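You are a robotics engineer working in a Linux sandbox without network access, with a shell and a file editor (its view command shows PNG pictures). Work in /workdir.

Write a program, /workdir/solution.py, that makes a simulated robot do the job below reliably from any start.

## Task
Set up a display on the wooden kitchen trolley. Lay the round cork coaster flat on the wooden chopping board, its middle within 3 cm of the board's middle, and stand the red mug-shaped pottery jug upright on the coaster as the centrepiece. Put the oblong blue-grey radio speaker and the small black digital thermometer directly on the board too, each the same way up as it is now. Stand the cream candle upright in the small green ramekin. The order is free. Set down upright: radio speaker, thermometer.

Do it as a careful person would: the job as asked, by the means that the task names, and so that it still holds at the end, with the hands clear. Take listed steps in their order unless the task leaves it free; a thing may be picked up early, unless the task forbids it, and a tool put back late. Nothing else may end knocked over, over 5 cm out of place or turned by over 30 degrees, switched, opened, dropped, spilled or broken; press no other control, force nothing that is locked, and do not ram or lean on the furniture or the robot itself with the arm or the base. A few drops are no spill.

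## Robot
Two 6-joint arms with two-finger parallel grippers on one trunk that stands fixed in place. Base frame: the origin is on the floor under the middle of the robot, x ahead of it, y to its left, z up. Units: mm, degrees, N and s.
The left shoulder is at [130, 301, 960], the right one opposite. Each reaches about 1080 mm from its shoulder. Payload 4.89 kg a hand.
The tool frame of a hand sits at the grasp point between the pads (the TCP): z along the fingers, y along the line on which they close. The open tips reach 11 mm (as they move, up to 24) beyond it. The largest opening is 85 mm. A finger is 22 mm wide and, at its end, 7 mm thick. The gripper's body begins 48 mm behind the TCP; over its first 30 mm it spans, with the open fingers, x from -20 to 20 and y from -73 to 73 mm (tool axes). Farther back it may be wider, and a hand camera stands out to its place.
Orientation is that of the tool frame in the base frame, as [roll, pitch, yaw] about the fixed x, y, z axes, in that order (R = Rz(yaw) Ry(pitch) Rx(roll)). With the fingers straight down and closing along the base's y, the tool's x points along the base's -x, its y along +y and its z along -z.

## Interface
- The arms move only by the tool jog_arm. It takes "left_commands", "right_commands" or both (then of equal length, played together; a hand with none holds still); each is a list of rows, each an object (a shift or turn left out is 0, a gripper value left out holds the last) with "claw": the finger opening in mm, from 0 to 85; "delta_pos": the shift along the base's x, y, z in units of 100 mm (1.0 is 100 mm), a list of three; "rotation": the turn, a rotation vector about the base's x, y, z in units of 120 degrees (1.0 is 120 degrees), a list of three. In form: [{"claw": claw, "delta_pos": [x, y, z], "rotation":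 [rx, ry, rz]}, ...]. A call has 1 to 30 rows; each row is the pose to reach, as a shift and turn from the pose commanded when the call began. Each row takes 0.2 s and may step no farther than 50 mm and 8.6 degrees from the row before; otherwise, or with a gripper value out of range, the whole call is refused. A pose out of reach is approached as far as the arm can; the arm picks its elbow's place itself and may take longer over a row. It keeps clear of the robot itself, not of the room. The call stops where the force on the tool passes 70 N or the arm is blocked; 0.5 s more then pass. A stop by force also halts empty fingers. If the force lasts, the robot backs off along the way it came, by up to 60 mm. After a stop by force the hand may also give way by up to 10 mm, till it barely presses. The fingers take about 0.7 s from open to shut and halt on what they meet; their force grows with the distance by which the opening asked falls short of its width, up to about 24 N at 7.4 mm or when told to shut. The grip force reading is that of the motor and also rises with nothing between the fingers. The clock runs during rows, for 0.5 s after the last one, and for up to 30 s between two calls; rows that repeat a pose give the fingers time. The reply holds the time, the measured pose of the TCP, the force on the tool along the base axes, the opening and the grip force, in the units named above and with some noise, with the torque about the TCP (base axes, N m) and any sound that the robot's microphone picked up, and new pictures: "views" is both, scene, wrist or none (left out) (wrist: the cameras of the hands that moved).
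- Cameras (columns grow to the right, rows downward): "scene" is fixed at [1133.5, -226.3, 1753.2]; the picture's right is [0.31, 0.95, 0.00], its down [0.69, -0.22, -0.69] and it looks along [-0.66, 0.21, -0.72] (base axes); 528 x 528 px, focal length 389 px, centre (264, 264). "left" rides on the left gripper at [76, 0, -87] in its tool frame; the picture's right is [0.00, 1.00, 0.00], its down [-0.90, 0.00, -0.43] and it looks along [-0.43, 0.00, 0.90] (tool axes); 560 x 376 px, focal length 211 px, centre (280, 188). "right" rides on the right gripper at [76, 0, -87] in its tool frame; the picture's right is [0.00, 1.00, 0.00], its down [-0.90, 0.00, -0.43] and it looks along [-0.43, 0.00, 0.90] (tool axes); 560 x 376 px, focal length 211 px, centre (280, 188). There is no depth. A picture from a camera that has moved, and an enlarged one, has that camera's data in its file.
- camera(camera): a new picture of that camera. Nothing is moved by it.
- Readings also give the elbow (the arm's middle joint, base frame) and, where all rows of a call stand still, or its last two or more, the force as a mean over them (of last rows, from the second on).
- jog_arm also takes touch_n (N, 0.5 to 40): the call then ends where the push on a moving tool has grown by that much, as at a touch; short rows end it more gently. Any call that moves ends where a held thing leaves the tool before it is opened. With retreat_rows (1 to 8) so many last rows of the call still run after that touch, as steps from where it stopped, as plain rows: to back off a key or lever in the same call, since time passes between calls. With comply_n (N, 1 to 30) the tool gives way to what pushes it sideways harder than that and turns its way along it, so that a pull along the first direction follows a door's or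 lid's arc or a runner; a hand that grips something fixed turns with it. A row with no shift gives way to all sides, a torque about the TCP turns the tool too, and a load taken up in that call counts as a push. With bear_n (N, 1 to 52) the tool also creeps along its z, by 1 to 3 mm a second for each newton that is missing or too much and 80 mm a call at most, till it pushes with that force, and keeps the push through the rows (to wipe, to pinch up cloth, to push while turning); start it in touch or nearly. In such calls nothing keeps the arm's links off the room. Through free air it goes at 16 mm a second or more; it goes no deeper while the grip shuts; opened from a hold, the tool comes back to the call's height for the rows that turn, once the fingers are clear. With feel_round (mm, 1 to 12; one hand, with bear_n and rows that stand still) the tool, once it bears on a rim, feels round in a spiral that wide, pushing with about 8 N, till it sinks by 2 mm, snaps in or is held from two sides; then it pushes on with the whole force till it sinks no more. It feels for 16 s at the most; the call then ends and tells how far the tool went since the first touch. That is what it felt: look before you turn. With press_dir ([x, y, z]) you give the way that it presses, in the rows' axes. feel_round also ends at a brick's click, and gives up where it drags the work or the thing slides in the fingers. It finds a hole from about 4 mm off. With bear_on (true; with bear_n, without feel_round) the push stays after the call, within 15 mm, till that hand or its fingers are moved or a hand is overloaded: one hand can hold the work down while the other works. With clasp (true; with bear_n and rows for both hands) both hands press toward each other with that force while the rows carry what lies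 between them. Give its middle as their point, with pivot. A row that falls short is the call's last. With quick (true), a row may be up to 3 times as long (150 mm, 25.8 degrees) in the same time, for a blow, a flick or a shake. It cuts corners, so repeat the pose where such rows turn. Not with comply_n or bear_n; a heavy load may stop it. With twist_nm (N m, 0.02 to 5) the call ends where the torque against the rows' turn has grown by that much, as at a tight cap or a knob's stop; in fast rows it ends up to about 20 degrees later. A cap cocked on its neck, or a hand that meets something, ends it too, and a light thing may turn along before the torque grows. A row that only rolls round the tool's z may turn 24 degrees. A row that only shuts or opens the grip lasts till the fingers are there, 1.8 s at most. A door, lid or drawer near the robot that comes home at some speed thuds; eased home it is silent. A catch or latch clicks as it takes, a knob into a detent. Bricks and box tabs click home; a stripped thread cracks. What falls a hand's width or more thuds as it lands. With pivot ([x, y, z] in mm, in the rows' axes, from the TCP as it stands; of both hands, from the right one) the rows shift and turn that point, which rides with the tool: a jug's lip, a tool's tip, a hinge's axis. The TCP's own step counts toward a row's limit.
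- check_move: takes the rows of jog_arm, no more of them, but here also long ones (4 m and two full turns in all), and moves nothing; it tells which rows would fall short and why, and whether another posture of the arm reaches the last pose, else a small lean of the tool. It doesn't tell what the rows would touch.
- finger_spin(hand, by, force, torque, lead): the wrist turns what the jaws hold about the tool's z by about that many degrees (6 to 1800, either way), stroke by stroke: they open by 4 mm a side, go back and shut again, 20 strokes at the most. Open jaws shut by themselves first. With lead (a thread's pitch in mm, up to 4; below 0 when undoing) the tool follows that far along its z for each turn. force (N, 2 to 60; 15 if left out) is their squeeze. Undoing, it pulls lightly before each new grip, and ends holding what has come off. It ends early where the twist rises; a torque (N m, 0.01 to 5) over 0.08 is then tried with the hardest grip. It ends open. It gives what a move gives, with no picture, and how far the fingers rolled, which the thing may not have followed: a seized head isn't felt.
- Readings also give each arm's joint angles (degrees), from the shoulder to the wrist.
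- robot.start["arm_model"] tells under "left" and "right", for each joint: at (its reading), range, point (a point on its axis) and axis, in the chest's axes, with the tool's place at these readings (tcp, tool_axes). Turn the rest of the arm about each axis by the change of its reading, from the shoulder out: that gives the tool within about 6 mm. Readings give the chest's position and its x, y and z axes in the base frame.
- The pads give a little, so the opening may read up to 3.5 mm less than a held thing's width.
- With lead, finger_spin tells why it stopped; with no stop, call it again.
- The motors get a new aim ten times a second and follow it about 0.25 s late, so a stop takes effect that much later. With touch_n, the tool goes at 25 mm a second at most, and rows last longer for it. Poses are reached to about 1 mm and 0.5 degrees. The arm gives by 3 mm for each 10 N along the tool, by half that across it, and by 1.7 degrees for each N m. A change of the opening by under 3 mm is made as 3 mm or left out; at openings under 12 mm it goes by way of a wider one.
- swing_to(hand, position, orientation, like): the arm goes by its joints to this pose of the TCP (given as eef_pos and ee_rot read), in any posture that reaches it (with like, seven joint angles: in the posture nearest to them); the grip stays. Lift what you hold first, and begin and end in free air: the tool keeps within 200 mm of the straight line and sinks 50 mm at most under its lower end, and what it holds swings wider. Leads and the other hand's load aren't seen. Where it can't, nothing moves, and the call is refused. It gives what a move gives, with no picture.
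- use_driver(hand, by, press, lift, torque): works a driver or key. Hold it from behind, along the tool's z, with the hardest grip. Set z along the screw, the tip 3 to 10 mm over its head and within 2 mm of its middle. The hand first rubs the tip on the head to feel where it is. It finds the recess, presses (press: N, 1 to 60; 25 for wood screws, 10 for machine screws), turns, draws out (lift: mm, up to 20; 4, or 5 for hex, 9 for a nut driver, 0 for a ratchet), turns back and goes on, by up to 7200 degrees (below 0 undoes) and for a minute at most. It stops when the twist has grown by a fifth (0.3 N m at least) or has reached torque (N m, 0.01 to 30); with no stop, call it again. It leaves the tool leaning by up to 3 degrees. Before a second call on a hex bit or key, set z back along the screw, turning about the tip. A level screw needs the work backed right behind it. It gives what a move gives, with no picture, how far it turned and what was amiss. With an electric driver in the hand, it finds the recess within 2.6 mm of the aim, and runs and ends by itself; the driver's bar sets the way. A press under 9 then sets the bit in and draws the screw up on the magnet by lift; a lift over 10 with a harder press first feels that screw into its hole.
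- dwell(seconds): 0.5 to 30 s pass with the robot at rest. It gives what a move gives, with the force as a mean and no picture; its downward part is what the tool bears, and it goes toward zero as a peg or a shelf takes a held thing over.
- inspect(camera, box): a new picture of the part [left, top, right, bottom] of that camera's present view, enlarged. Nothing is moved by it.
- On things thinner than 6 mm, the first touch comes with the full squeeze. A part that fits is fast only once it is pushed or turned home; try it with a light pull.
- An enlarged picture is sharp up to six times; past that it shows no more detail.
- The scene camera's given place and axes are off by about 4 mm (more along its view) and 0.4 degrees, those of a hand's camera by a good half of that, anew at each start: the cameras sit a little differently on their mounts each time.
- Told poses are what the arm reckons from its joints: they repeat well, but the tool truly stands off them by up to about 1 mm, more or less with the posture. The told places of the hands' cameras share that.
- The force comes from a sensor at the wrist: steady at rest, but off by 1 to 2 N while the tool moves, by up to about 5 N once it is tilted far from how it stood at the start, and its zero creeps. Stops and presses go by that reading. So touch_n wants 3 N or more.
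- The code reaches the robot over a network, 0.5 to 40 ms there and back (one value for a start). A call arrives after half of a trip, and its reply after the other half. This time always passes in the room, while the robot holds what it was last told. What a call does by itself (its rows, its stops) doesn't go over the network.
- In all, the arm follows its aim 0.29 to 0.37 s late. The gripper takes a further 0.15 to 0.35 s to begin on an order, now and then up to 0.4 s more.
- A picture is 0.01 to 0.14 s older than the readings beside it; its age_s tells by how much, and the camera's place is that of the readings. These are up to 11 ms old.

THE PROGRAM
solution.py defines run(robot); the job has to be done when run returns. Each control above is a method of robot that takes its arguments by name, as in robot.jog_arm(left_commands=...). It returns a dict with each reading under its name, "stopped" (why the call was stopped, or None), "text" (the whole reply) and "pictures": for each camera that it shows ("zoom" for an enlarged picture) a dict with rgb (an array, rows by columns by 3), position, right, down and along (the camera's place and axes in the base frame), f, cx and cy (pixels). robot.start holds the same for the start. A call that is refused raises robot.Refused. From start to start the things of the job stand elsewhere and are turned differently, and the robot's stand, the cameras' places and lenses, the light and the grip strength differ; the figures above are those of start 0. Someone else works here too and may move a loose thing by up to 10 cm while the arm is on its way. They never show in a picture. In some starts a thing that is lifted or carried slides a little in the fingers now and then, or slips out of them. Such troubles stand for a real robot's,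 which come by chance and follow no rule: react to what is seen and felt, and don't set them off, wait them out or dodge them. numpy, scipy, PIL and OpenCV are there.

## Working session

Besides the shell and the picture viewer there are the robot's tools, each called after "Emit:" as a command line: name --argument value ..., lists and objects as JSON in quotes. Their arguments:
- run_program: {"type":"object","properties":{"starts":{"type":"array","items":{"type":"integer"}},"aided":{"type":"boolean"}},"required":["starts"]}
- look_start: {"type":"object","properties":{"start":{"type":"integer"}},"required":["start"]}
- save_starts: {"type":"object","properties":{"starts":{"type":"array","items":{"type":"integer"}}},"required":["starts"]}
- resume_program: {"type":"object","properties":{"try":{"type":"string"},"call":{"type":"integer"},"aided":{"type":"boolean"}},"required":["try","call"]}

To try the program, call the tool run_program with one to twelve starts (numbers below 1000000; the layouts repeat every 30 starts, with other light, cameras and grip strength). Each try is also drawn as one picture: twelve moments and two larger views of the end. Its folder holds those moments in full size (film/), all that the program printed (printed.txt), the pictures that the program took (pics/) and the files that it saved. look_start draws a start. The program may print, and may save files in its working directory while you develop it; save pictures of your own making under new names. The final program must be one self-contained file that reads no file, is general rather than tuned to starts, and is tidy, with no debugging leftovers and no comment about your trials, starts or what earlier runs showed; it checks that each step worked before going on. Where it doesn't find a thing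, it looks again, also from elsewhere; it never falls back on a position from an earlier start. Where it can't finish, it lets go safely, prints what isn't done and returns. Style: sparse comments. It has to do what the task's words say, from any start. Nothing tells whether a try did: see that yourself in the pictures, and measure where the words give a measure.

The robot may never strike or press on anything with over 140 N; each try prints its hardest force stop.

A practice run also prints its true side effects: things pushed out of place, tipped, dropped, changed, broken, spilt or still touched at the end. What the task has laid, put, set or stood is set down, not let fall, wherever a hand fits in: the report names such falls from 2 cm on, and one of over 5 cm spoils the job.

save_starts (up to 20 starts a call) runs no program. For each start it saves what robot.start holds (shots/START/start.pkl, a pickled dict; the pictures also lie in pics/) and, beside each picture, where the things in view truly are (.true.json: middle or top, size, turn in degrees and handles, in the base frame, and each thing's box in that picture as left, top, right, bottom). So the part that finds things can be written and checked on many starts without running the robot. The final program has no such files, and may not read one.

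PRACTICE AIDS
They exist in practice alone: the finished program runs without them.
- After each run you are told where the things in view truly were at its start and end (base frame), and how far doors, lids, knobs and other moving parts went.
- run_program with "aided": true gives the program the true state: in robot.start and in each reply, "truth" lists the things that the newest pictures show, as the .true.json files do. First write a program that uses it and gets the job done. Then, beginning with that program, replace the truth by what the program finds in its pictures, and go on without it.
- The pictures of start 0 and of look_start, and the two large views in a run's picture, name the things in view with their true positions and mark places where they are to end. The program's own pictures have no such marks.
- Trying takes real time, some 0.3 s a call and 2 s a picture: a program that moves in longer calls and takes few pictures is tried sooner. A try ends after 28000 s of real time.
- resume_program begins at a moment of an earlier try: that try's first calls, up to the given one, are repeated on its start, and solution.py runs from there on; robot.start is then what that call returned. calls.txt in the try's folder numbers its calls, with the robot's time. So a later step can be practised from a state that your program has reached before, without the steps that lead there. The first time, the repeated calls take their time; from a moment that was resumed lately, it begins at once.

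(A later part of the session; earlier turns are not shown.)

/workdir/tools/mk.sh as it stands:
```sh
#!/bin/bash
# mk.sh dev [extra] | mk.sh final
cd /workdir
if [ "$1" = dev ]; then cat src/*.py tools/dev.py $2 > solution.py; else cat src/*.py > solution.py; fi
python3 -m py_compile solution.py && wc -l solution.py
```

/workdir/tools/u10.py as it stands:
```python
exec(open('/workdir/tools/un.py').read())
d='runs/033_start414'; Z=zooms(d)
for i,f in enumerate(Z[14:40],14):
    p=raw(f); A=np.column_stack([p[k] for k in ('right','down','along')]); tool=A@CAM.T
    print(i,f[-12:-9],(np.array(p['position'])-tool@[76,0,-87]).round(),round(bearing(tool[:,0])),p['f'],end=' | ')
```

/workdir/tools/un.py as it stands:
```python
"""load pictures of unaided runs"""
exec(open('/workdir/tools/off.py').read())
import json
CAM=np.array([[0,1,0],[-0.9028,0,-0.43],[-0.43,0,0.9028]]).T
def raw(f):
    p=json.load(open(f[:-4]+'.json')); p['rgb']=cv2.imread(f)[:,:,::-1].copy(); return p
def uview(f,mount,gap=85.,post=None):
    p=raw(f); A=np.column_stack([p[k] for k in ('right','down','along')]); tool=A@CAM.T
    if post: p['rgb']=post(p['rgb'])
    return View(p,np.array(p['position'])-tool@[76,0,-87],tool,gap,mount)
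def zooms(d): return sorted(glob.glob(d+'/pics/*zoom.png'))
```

```bash
cd /workdir; grep -n "TRUE coaster\|TRUE jug\|> drag\|LOC1.*coaster\|bear_n\|TROUBLE" runs/035_start414/log.txt | cut -c1-200 | head -40; ls runs/035_start414 | head -30 | tr '\n' ' '; cat runs/033_start414/calls.txt | sed -n 50,76p | tr '\n' ';'; python3 tools/u10.py
```

```text
1:  0  161.9    TRUE coaster [793.0, 158.0, 902.0] yaw -1.0 tilt 0 foot [900.0, 905.0]
3:  0  161.9    TRUE jug [820.0, 271.0, 950.0] yaw 90.0 tilt 0 foot [900.0, 1000.0]
42: 13  200.8   LOC1 True coaster  [791.9 159.3 900. ] yaw 0 score 0.88 err [-1.1  1.3] 
43: 13  200.8 > drag_coaster [  -3.8 -121.9    0. ] -15
48: 17  210.5   LOC1 True coaster  [792.9 158.8 900. ] yaw 0 score 0.83 err [-0.1  0.8] 
50: 19  213.7   jog l 4 {'bear_n': 6}  [790.7, 134.2, 928.8] [179.8, 0.1, 179.7] F [-0.3, 0.2, 6.5] T [-0.01, 0.07, 0.05] gap 20.0  
51: 20  218.1   jog l 19 {'bear_n': 6}  [788.6, 53.4, 928.5] [179.3, 0.1, 179.7] F [1.1, 3.0, 6.1] T [0.17, 0.13, -0.01] gap 20.3  
52: 20  218.1    TRUE coaster [794.0, 101.0, 902.0] yaw -1.0 tilt 0 foot [900.0, 905.0]
59: 25  225.3   LOC1 True coaster  [791.8 101.3 900. ] yaw 0 score 0.77 err [-1.2  1.3] 
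60: 25  225.3 > drag_coaster [ -1.6 -64.    0. ] -15
66: 29  235.0   LOC1 True coaster  [792.2 101.5 900. ] yaw 0 score 0.69 err [-0.8  1.5] 
68: 31  238.7   jog l 4 {'bear_n': 6}  [792.6, 116.4, 928.6] [180.0, 0.1, 179.7] F [-1.0, 0.1, 6.1] T [0.04, 0.02, -0.01] gap 20.0  
69: 32  242.4   jog l 15 {'bear_n': 6}  [791.4, 52.8, 928.8] [179.9, 0.1, 179.7] F [0.1, 2.8, 5.9] T [0.04, 0.1, -0.04] gap 20.3  
70: 32  242.4    TRUE coaster [794.0, 55.0, 902.0] yaw -1.0 tilt 0 foot [900.0, 905.0]
77: 37  249.6   LOC1 True coaster  [792.5  56.2 900. ] yaw 0 score 0.70 err [-1.5  1.2] 
78: 37  249.6 > drag_coaster [ -0.3 -16.7   0. ] -15
84: 41  259.0   LOC1 True coaster  [792.8  56.5 900. ] yaw 0 score 0.69 err [-1.2  1.5] 
86: 43  262.8   jog l 4 {'bear_n': 6}  [792.9, 71.1, 928.7] [180.0, 0.0, -179.7] F [-0.4, 0.2, 5.9] T [0.04, 0.0, 0.04] gap 20.3  
87: 44  264.7   jog l 6 {'bear_n': 6}  [792.7, 55.3, 928.7] [179.9, 0.0, -179.7] F [-0.4, 2.5, 6.8] T [0.05, -0.06, 0.02] gap 20.3  
88: 44  264.7    TRUE coaster [795.0, 43.0, 902.0] yaw -1.0 tilt 0 foot [900.0, 905.0]
96: 49  271.9   LOC1 True coaster  [792.8  44.  900. ] yaw 0 score 0.68 err [-1.2  2. ] 
104: 54  283.8   LOC1 True coaster  [792.9  44.1 900. ] yaw 0 score 0.65 err [-1.1  2.1] 
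109: 57  293.5    TRUE coaster [796.0, 48.0, 944.0] yaw -3.0 tilt 28 foot [911.0, 977.0]
111: 58  298.6    TRUE coaster [553.0, 141.0, 957.0] yaw -3.0 tilt 29 foot [923.0, 990.0]
113: 59  300.6    TRUE coaster [489.0, 165.0, 957.0] yaw -3.0 tilt 29 foot [923.0, 990.0]
115: 60  302.2    TRUE coaster [489.0, 165.0, 943.0] yaw -3.0 tilt 28 foot [911.0, 976.0]
117: 61  303.8    TRUE coaster [488.0, 162.0, 936.0] yaw -2.0 tilt 19 foot [912.0, 960.0]
119: 62  306.9    TRUE coaster [491.0, 169.0, 931.0] yaw -1.0 tilt 12 foot [914.0, 947.0]
121: 63  309.5    TRUE coaster [490.0, 168.0, 920.0] yaw 0.0 tilt 0 foot [918.0, 923.0]
129: 68  319.3   LOC1 True coaster  [489.  169.2 918. ] yaw 0 score 0.90 err [-1.   1.2] 
374:190  495.3    TRUE jug [820.0, 271.0, 966.0] yaw 90.0 tilt 0 foot [916.0, 1016.0]
378:192  497.8    TRUE jug [797.0, 266.0, 966.0] yaw 90.0 tilt 0 foot [916.0, 1016.0]
382:194  500.2    TRUE jug [773.0, 259.0, 966.0] yaw 90.0 tilt 0 foot [916.0, 1016.0]
386:196  502.8    TRUE jug [750.0, 253.0, 984.0] yaw 90.0 tilt 0 foot [934.0, 1034.0]
390:198  505.3    TRUE jug [726.0, 248.0, 984.0] yaw 90.0 tilt 0 foot [933.0, 1034.0]
394:200  507.8    TRUE jug [701.0, 242.0, 984.0] yaw 91.0 tilt 0 foot [934.0, 1034.0]
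398:202  510.2    TRUE jug [678.0, 236.0, 984.0] yaw 90.0 tilt 0 foot [934.0, 1034.0]
402:204  512.9    TRUE jug [655.0, 231.0, 984.0] yaw 90.0 tilt 0 foot [934.0, 1034.0]
406:206  515.3    TRUE jug [631.0, 224.0, 984.0] yaw 90.0 tilt 0 foot [933.0, 1034.0]
410:208  517.8    TRUE jug [608.0, 219.0, 984.0] yaw 90.0 tilt 0 foot [934.0, 1034.0]
calls.txt film film.png log.txt pics printed.txt solution.py v004.pkl v004.png v006.pkl v006.png v008.pkl v008.png v011.pkl v011.png v013.pkl v013.png v017.pkl v017.png v025.pkl v025.png v029.pkl v029.png v037.pkl v037.png v041.pkl v041.png v049.pkl v049.png v054.pkl 50 91.2 s jog_arm;51 91.2 s inspect;52 100.5 s jog_arm;53 100.6 s inspect;54 103.0 s jog_arm;55 104.8 s jog_arm;56 110.2 s jog_arm;57 110.2 s inspect;58 112.7 s jog_arm;59 115.0 s jog_arm;60 116.8 s jog_arm;61 116.8 s inspect;62 119.1 s jog_arm;63 123.3 s jog_arm;64 128.7 s jog_arm;65 128.7 s inspect;66 131.3 s jog_arm;67 133.4 s jog_arm;68 137.7 s jog_arm;69 137.7 s inspect;70 140.7 s jog_arm;71 140.8 s inspect;72 150.0 s jog_arm;73 150.0 s inspect;74 152.3 s jog_arm;75 156.5 s jog_arm;76 161.9 s jog_arm;14 046 [ 616.  384. 1030.] -120 230.8 | 15 049 [ 642.  392. 1030.] -120 230.8 | 16 052 [642. 390. 975.] -120 230.8 | 17 060 [ 679.  306. 1300.] -180 369.3 | 18 063 [ 400.  306. 1301.] 180 369.3 | 19 066 [ 783.  103. 1076.] 180 393.1 | 20 071 [813. 118. 948.] -180 230.8 | 21 076 [ 762.  160. 1075.] 180 393.1 | 22 081 [791. 175. 948.] 75 230.8 | 23 086 [ 679.  306. 1301.] 180 369.3 | 24 089 [ 400.  306. 1301.] -180 369.3 | 25 092 [ 761.  161. 1075.] -180 393.1 | 26 097 [791. 175. 948.] 75 230.8 | 27 102 [ 679.  306. 1301.] 180 369.3 | 28 104 [ 399.  306. 1300.] 180 369.3 | 29 108 [ 413.  383. 1077.] 103 393.1 | 30 111 [412. 384. 996.] 101 230.8 | 31 115 [413. 384. 934.] 102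 230.8 | 32 117 [413. 384. 934.] 102 230.8 | 33 119 [413. 384. 949.] 102 230.8 | 34 121 [431. 365. 950.] 108 230.8 | 35 123 [446. 345. 968.] 114 230.8 | 36 126 [462. 326. 968.] 120 230.8 | 37 128 [479. 307. 967.] 126 230.8 | 38 130 [495. 287. 968.] 132 230.8 | 39 132 [512. 269. 967.] 138 230.8 | 
```

```bash
cd /workdir; tools/mk.sh final; grep -n "truth\|_log\|open(" solution.py; python3 -m pyflakes solution.py 2>&1 | head
```

```text
1296 solution.py
python3.13: No module named pyflakes
```

Emit:
run_program --starts '[420,421,422,423,424,425,426,427,428,429]'

```text
start 420: the program ran to its end; ended at 430 s after 257 calls; force stops 0; side effects: none; picture: runs/036_start420/film.png
truly, at the start (base frame, mm): cork coaster middle [815.0, 100.0, 902.0], turned 0.0 degrees; chopping board middle [559.0, 206.0, 909.0], turned -2.0 degrees; pottery jug middle [820.0, 271.0, 950.0], turned 90.0 degrees; radio speaker middle [470.0, 495.0, 931.0], turned 0.0 degrees; room thermometer middle [351.0, 421.0, 927.0], turned 36.0 degrees; candle middle [498.0, 422.0, 950.0], turned -170.0 degrees; ramekin middle [619.0, 413.0, 922.0], turned 4.0 degrees; cocoa sachet middle [735.0, 461.0, 971.0], turned -69.0 degrees; cocoa sachet middle [748.0, 490.0, 974.0], turned -159.0 degrees; cocoa sachet middle [764.0, 448.0, 974.0], turned 21.0 degrees; sachet tin middle [756.0, 469.0, 957.0], turned -2.0 degrees; cocoa sachet middle [777.0, 477.0, 971.0], turned 111.0 degrees; onion middle [763.0, 377.0, 932.0], turned 0.0 degrees; kitchen trolley drawer middle [590.0, 209.0, 804.0], slid to 0.0 (shut 0.0, open 280.0)
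truly, at the end (base frame, mm): cork coaster middle [560.0, 206.0, 920.0], turned 0.0 degrees; chopping board middle [559.0, 206.0, 909.0], turned -2.0 degrees; pottery jug middle [558.0, 228.0, 973.0], turned 90.0 degrees; radio speaker middle [423.0, 208.0, 949.0], turned 88.0 degrees; room thermometer middle [707.0, 130.0, 945.0], turned 88.0 degrees; candle middle [619.0, 415.0, 955.0], turned -171.0 degrees; ramekin middle [619.0, 413.0, 922.0], turned 4.0 degrees
truly, parts that move: kitchen trolley drawer slides from 0 (shut) to 280 (open) mm: 0 at the start, 0 to 0 on the way, 0 at the end
The display is set up.

start 421: the program ran to its end; ended at 432 s after 266 calls; force stops 0; side effects: none; picture: runs/036_start421/film.png
truly, at the start (base frame, mm): cork coaster middle [765.0, 150.0, 902.0], turned 0.0 degrees; chopping board middle [496.0, 202.0, 909.0], turned -174.0 degrees; pottery jug middle [770.0, 321.0, 950.0], turned 90.0 degrees; radio speaker middle [420.0, 545.0, 931.0], turned 0.0 degrees; room thermometer middle [329.0, 404.0, 927.0], turned 153.0 degrees; candle middle [417.0, 450.0, 950.0], turned -33.0 degrees; ramekin middle [583.0, 437.0, 922.0], turned -31.0 degrees; cocoa sachet middle [685.0, 511.0, 971.0], turned -69.0 degrees; cocoa sachet middle [698.0, 540.0, 974.0], turned -159.0 degrees; cocoa sachet middle [714.0, 498.0, 974.0], turned 21.0 degrees; sachet tin middle [706.0, 519.0, 957.0], turned -2.0 degrees; cocoa sachet middle [727.0, 527.0, 971.0], turned 111.0 degrees
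truly, at the end (base frame, mm): cork coaster middle [496.0, 202.0, 920.0], turned 1.0 degrees; chopping board middle [496.0, 202.0, 909.0], turned -174.0 degrees; pottery jug middle [496.0, 223.0, 973.0], turned 90.0 degrees; radio speaker middle [358.0, 188.0, 949.0], turned -84.0 degrees; room thermometer middle [648.0, 148.0, 945.0], turned 96.0 degrees; candle middle [585.0, 439.0, 955.0], turned -30.0 degrees; ramekin middle [583.0, 437.0, 922.0], turned -31.0 degrees; wooden turner middle [885.0, 465.0, 1042.0], turned -126.0 degrees; wooden spoon middle [864.0, 500.0, 1043.0], turned -180.0 degrees; wooden spoon middle [926.0, 464.0, 1043.0], turned -60.0 degrees; cocoa sachet middle [714.0, 498.0, 974.0], turned 21.0 degrees; cocoa sachet middle [685.0, 511.0, 971.0], turned -69.0 degrees; nylon spoon middle [885.0, 535.0, 1039.0], turned 120.0 degrees; onion middle [714.0, 427.0, 932.0], turned 0.0 degrees; cocoa sachet middle [727.0, 527.0, 971.0], turned 111.0 degrees; cocoa sachet middle [698.0, 540.0, 974.0], turned -159.0 degrees
truly, parts that move: kitchen trolley drawer slides from 0 (shut) to 280 (open) mm: 0 at the start, 0 to 0 on the way, 0 at the end
The display is set up.

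start 422: the program ran to its end; ended at 463 s after 275 calls; force stops 0; side effects: none; picture: runs/036_start422/film.png
truly, at the start (base frame, mm): cork coaster middle [765.0, 150.0, 902.0], turned 0.0 degrees; chopping board middle [509.0, 256.0, 909.0], turned -2.0 degrees; pottery jug middle [770.0, 321.0, 950.0], turned 90.0 degrees; radio speaker middle [349.0, 508.0, 931.0], turned 50.0 degrees; room thermometer middle [277.0, 313.0, 927.0], turned 89.0 degrees; candle middle [502.0, 463.0, 950.0], turned -97.0 degrees; ramekin middle [590.0, 490.0, 922.0], turned 0.0 degrees; cocoa sachet middle [685.0, 511.0, 971.0], turned -69.0 degrees; cocoa sachet middle [698.0, 540.0, 974.0], turned -159.0 degrees; cocoa sachet middle [714.0, 498.0, 974.0], turned 21.0 degrees; cocoa sachet middle [727.0, 527.0, 971.0], turned 111.0 degrees; sachet tin middle [706.0, 519.0, 957.0], turned -2.0 degrees; onion middle [713.0, 427.0, 932.0], turned 0.0 degrees; wooden spoon middle [864.0, 500.0, 1043.0], turned -180.0 degrees; nylon spoon middle [885.0, 535.0, 1039.0], turned 120.0 degrees; wooden turner middle [885.0, 465.0, 1042.0], turned -126.0 degrees
truly, at the end (base frame, mm): cork coaster middle [512.0, 260.0, 920.0], turned 0.0 degrees; chopping board middle [509.0, 256.0, 909.0], turned -2.0 degrees; pottery jug middle [511.0, 280.0, 973.0], turned 90.0 degrees; radio speaker middle [372.0, 259.0, 949.0], turned 88.0 degrees; room thermometer middle [655.0, 181.0, 945.0], turned 88.0 degrees; candle middle [591.0, 490.0, 955.0], turned -99.0 degrees; ramekin middle [590.0, 490.0, 922.0], turned 0.0 degrees; wooden turner middle [885.0, 465.0, 1042.0], turned -126.0 degrees; wooden spoon middle [864.0, 500.0, 1043.0], turned -180.0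 degrees; cocoa sachet middle [714.0, 498.0, 974.0], turned 21.0 degrees; cocoa sachet middle [685.0, 511.0, 971.0], turned -69.0 degrees; nylon spoon middle [885.0, 535.0, 1039.0], turned 120.0 degrees; onion middle [714.0, 427.0, 932.0], turned 0.0 degrees; cocoa sachet middle [727.0, 527.0, 971.0], turned 111.0 degrees; cocoa sachet middle [698.0, 540.0, 974.0], turned -159.0 degrees; white wine bottle middle [962.0, 385.0, 1050.0], turned 25.0 degrees
truly, parts that move: kitchen trolley drawer slides from 0 (shut) to 280 (open) mm: 0 at the start, 0 to 0 on the way, 0 at the end
Looking again: the candle slides too far in the fingers.
The display is set up.

start 423: the program ran to its end; ended at 468 s after 285 calls; force stops 0; side effects: none; picture: runs/036_start423/film.png
truly, at the start (base frame, mm): cork coaster middle [815.0, 100.0, 902.0], turned 0.0 degrees; chopping board middle [559.0, 206.0, 909.0], turned -2.0 degrees; pottery jug middle [820.0, 271.0, 950.0], turned 90.0 degrees; radio speaker middle [470.0, 495.0, 931.0], turned 0.0 degrees; room thermometer middle [459.0, 413.0, 927.0], turned 103.0 degrees; candle middle [520.0, 400.0, 950.0], turned 0.0 degrees; ramekin middle [630.0, 464.0, 922.0], turned 71.0 degrees; cocoa sachet middle [735.0, 461.0, 971.0], turned -69.0 degrees; cocoa sachet middle [748.0, 490.0, 974.0], turned -159.0 degrees; cocoa sachet middle [764.0, 448.0, 974.0], turned 21.0 degrees; sachet tin middle [756.0, 469.0, 957.0], turned -2.0 degrees; cocoa sachet middle [777.0, 477.0, 971.0], turned 111.0 degrees; onion middle [763.0, 377.0, 932.0], turned 0.0 degrees
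truly, at the end (base frame, mm): cork coaster middle [559.0, 207.0, 920.0], turned 1.0 degrees; chopping board middle [559.0, 206.0, 909.0], turned -2.0 degrees; pottery jug middle [559.0, 229.0, 973.0], turned 91.0 degrees; radio speaker middle [423.0, 209.0, 949.0], turned 88.0 degrees; room thermometer middle [706.0, 130.0, 945.0], turned 88.0 degrees; candle middle [631.0, 466.0, 955.0], turned 0.0 degrees; ramekin middle [630.0, 464.0, 922.0], turned 71.0 degrees
truly, parts that move: kitchen trolley drawer slides from 0 (shut) to 280 (open) mm: 0 at the start, 0 to 0 on the way, 0 at the end
Looking again: the thermometer slides too far in the fingers.
The display is set up.

start 424: the program ran to its end; ended at 413 s after 248 calls; force stops 0; side effects: none; picture: runs/036_start424/film.png
truly, at the start (base frame, mm): cork coaster middle [815.0, 150.0, 902.0], turned 0.0 degrees; chopping board middle [523.0, 237.0, 909.0], turned 179.0 degrees; pottery jug middle [811.0, 291.0, 950.0], turned 69.0 degrees; radio speaker middle [470.0, 545.0, 931.0], turned 0.0 degrees; room thermometer middle [433.0, 483.0, 927.0], turned -179.0 degrees; candle middle [505.0, 426.0, 950.0], turned -9.0 degrees; ramekin middle [655.0, 464.0, 922.0], turned 176.0 degrees; cocoa sachet middle [735.0, 511.0, 971.0], turned -69.0 degrees; cocoa sachet middle [748.0, 540.0, 974.0], turned -159.0 degrees; cocoa sachet middle [764.0, 498.0, 974.0], turned 21.0 degrees; sachet tin middle [756.0, 519.0, 957.0], turned -2.0 degrees; cocoa sachet middle [777.0, 527.0, 971.0], turned 111.0 degrees; onion middle [763.0, 427.0, 932.0], turned 0.0 degrees
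truly, at the end (base frame, mm): cork coaster middle [524.0, 238.0, 920.0], turned 1.0 degrees; chopping board middle [523.0, 237.0, 909.0], turned 179.0 degrees; pottery jug middle [530.0, 259.0, 973.0], turned 69.0 degrees; radio speaker middle [384.0, 241.0, 949.0], turned 89.0 degrees; room thermometer middle [672.0, 167.0, 945.0], turned -91.0 degrees; candle middle [656.0, 467.0, 955.0], turned -9.0 degrees; ramekin middle [655.0, 464.0, 922.0], turned 176.0 degrees; wooden turner middle [935.0, 465.0, 1042.0], turned -126.0 degrees; wooden spoon middle [914.0, 500.0, 1043.0], turned -180.0 degrees; cocoa sachet middle [764.0, 498.0, 974.0], turned 21.0 degrees; cocoa sachet middle [735.0, 511.0, 971.0], turned -69.0 degrees; onion middle [764.0, 427.0, 932.0], turned 0.0 degrees; cocoa sachet middle [748.0, 540.0, 974.0], turned -159.0 degrees; cocoa sachet middle [777.0, 527.0, 971.0], turned 111.0 degrees; wooden spoon middle [976.0, 464.0, 1043.0], turned -60.0 degrees; nylon spoon middle [935.0, 535.0, 1039.0], turned 120.0 degrees
truly, parts that move: kitchen trolley drawer slides from 0 (shut) to 280 (open) mm: 0 at the start, 0 to 0 on the way, 0 at the end
The display is set up.

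start 425: the program ran to its end; ended at 414 s after 244 calls; force stops 0; side effects: none; picture: runs/036_start425/film.png
truly, at the start (base frame, mm): cork coaster middle [815.0, 100.0, 902.0], turned 0.0 degrees; chopping board middle [559.0, 206.0, 909.0], turned -2.0 degrees; pottery jug middle [820.0, 271.0, 950.0], turned 90.0 degrees; radio speaker middle [470.0, 495.0, 931.0], turned 0.0 degrees; room thermometer middle [406.0, 425.0, 927.0], turned 139.0 degrees; candle middle [551.0, 406.0, 950.0], turned -155.0 degrees; ramekin middle [640.0, 440.0, 922.0], turned 0.0 degrees; cocoa sachet middle [735.0, 461.0, 971.0], turned -69.0 degrees; cocoa sachet middle [748.0, 490.0, 974.0], turned -159.0 degrees
truly, at the end (base frame, mm): cork coaster middle [559.0, 207.0, 920.0], turned 2.0 degrees; chopping board middle [559.0, 206.0, 909.0], turned -2.0 degrees; pottery jug middle [559.0, 228.0, 973.0], turned 90.0 degrees; radio speaker middle [420.0, 211.0, 949.0], turned 88.0 degrees; room thermometer middle [703.0, 132.0, 945.0], turned 88.0 degrees; candle middle [641.0, 441.0, 955.0], turned -155.0 degrees; ramekin middle [640.0, 440.0, 922.0], turned 0.0 degrees
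truly, parts that move: kitchen trolley drawer slides from 0 (shut) to 280 (open) mm: 0 at the start, 0 to 0 on the way, 0 at the end
The display is set up.

start 426: the program ran to its end; ended at 413 s after 250 calls; force stops 0; side effects: none; picture: runs/036_start426/film.png
truly, at the start (base frame, mm): cork coaster middle [815.0, 100.0, 902.0], turned 0.0 degrees; chopping board middle [559.0, 206.0, 909.0], turned -2.0 degrees; pottery jug middle [816.0, 248.0, 950.0], turned 93.0 degrees; radio speaker middle [470.0, 495.0, 931.0], turned 0.0 degrees; room thermometer middle [407.0, 392.0, 927.0], turned -105.0 degrees; candle middle [471.0, 394.0, 950.0], turned -91.0 degrees; ramekin middle [622.0, 436.0, 922.0], turned 85.0 degrees; cocoa sachet middle [735.0, 461.0, 971.0], turned -69.0 degrees; cocoa sachet middle [748.0, 490.0, 974.0], turned -159.0 degrees; cocoa sachet middle [764.0, 448.0, 974.0], turned 21.0 degrees; cocoa sachet middle [777.0, 477.0, 971.0], turned 111.0 degrees; sachet tin middle [756.0, 469.0, 957.0], turned -2.0 degrees; onion middle [763.0, 377.0, 932.0], turned 0.0 degrees
truly, at the end (base frame, mm): cork coaster middle [559.0, 206.0, 920.0], turned 1.0 degrees; chopping board middle [559.0, 206.0, 909.0], turned -2.0 degrees; pottery jug middle [557.0, 228.0, 973.0], turned 92.0 degrees; radio speaker middle [422.0, 206.0, 949.0], turned 88.0 degrees; room thermometer middle [706.0, 129.0, 945.0], turned -92.0 degrees; candle middle [624.0, 436.0, 955.0], turned -91.0 degrees; ramekin middle [622.0, 436.0, 922.0], turned 85.0 degrees
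truly, parts that move: kitchen trolley drawer slides from 0 (shut) to 280 (open) mm: 0 at the start, 0 to 0 on the way, 0 at the end
The display is set up.

start 427: the program ran to its end; ended at 480 s after 279 calls; force stops 0; side effects: none; picture: runs/036_start427/film.png
truly, at the start (base frame, mm): cork coaster middle [815.0, 100.0, 902.0], turned 0.0 degrees; chopping board middle [546.0, 178.0, 909.0], turned 180.0 degrees; pottery jug middle [820.0, 271.0, 950.0], turned 90.0 degrees; radio speaker middle [470.0, 495.0, 931.0], turned 0.0 degrees; room thermometer middle [409.0, 412.0, 927.0], turned -54.0 degrees; candle middle [541.0, 362.0, 950.0], turned -105.0 degrees; ramekin middle [626.0, 478.0, 922.0], turned 119.0 degrees; cocoa sachet middle [748.0, 490.0, 974.0], turned -159.0 degrees; cocoa sachet middle [735.0, 461.0, 971.0], turned -69.0 degrees; cocoa sachet middle [764.0, 448.0, 974.0], turned 21.0 degrees; cocoa sachet middle [777.0, 477.0, 971.0], turned 111.0 degrees; sachet tin middle [756.0, 469.0, 957.0], turned -2.0 degrees; onion middle [763.0, 377.0, 932.0], turned 0.0 degrees
truly, at the end (base frame, mm): cork coaster middle [546.0, 178.0, 920.0], turned 2.0 degrees; chopping board middle [546.0, 178.0, 909.0], turned 179.0 degrees; pottery jug middle [545.0, 199.0, 973.0], turned 87.0 degrees; radio speaker middle [406.0, 180.0, 949.0], turned 90.0 degrees; room thermometer middle [691.0, 107.0, 945.0], turned -90.0 degrees; candle middle [628.0, 480.0, 955.0], turned -105.0 degrees; ramekin middle [626.0, 478.0, 922.0], turned 119.0 degrees
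truly, parts that move: kitchen trolley drawer slides from 0 (shut) to 280 (open) mm: 0 at the start, 0 to 0 on the way, 0 at the end
Looking again: the thermometer slides too far in the fingers.
The display is set up.

start 428: the program ran to its end; ended at 426 s after 254 calls; force stops 0; side effects: none; picture: runs/036_start428/film.png
truly, at the start (base frame, mm): cork coaster middle [815.0, 100.0, 902.0], turned 0.0 degrees; chopping board middle [559.0, 206.0, 909.0], turned -2.0 degrees; pottery jug middle [820.0, 271.0, 950.0], turned 90.0 degrees; radio speaker middle [470.0, 495.0, 931.0], turned 0.0 degrees; room thermometer middle [384.0, 404.0, 927.0], turned 138.0 degrees; candle middle [508.0, 417.0, 950.0], turned -54.0 degrees; ramekin middle [655.0, 450.0, 922.0], turned -179.0 degrees; cocoa sachet middle [748.0, 490.0, 974.0], turned -159.0 degrees; cocoa sachet middle [735.0, 461.0, 971.0], turned -69.0 degrees; cocoa sachet middle [764.0, 448.0, 974.0], turned 21.0 degrees; cocoa sachet middle [777.0, 477.0, 971.0], turned 111.0 degrees; sachet tin middle [756.0, 469.0, 957.0], turned -2.0 degrees; onion middle [763.0, 377.0, 932.0], turned 0.0 degrees; wooden spoon middle [914.0, 450.0, 1043.0], turned -180.0 degrees; nylon spoon middle [935.0, 485.0, 1039.0], turned 120.0 degrees; wooden turner middle [935.0, 415.0, 1042.0], turned -126.0 degrees
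truly, at the end (base frame, mm): cork coaster middle [559.0, 206.0, 920.0], turned 1.0 degrees; chopping board middle [559.0, 206.0, 909.0], turned -2.0 degrees; pottery jug middle [557.0, 226.0, 973.0], turned 90.0 degrees; radio speaker middle [419.0, 211.0, 949.0], turned 88.0 degrees; room thermometer middle [703.0, 129.0, 945.0], turned 88.0 degrees; candle middle [656.0, 451.0, 955.0], turned -71.0 degrees; ramekin middle [655.0, 450.0, 922.0], turned -179.0 degrees
truly, parts that move: kitchen trolley drawer slides from 0 (shut) to 280 (open) mm: 0 at the start, 0 to 0 on the way, 0 at the end
The display is set up.

start 429: the program ran to its end; ended at 430 s after 262 calls; force stops 0; side effects: none; picture: runs/036_start429/film.png
truly, at the start (base frame, mm): cork coaster middle [792.0, 106.0, 902.0], turned -104.0 degrees; chopping board middle [492.0, 156.0, 909.0], turned 175.0 degrees; pottery jug middle [820.0, 271.0, 950.0], turned 90.0 degrees; radio speaker middle [470.0, 495.0, 931.0], turned 0.0 degrees; room thermometer middle [341.0, 438.0, 927.0], turned -101.0 degrees; candle middle [463.0, 404.0, 950.0], turned 104.0 degrees; ramekin middle [618.0, 424.0, 922.0], turned 171.0 degrees; cocoa sachet middle [735.0, 461.0, 971.0], turned -69.0 degrees; kitchen trolley drawer middle [590.0, 209.0, 804.0], slid to 0.0 (shut 0.0, open 280.0); cocoa sachet middle [748.0, 490.0, 974.0], turned -159.0 degrees; cocoa sachet middle [764.0, 448.0, 974.0], turned 21.0 degrees; sachet tin middle [756.0, 469.0, 957.0], turned -2.0 degrees; cocoa sachet middle [777.0, 477.0, 971.0], turned 111.0 degrees
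truly, at the end (base frame, mm): cork coaster middle [493.0, 156.0, 920.0], turned -103.0 degrees; chopping board middle [492.0, 156.0, 909.0], turned 175.0 degrees; pottery jug middle [491.0, 178.0, 973.0], turned 90.0 degrees; radio speaker middle [356.0, 167.0, 949.0], turned 85.0 degrees; room thermometer middle [633.0, 70.0, 945.0], turned -95.0 degrees; candle middle [619.0, 424.0, 955.0], turned 104.0 degrees; ramekin middle [618.0, 424.0, 922.0], turned 171.0 degrees; cocoa sachet middle [764.0, 448.0, 974.0], turned 21.0 degrees; cocoa sachet middle [735.0, 461.0, 971.0], turned -69.0 degrees; cocoa sachet middle [748.0, 490.0, 974.0], turned -159.0 degrees; cocoa sachet middle [777.0, 477.0, 971.0], turned 111.0 degrees; onion middle [763.0, 377.0, 932.0], turned 0.0 degrees; sachet tin middle [756.0, 469.0, 957.0], turned -2.0 degrees; white wine bottle middle [1012.0, 335.0, 1050.0], turned 25.0 degrees
truly, parts that move: kitchen trolley drawer slides from 0 (shut) to 280 (open) mm: 0 at the start, 0 to 0 on the way, 0 at the end
The display is set up.
```

```bash
cd /workdir; cp solution.py solution_ok_036.py
```

```text
(no output)
```

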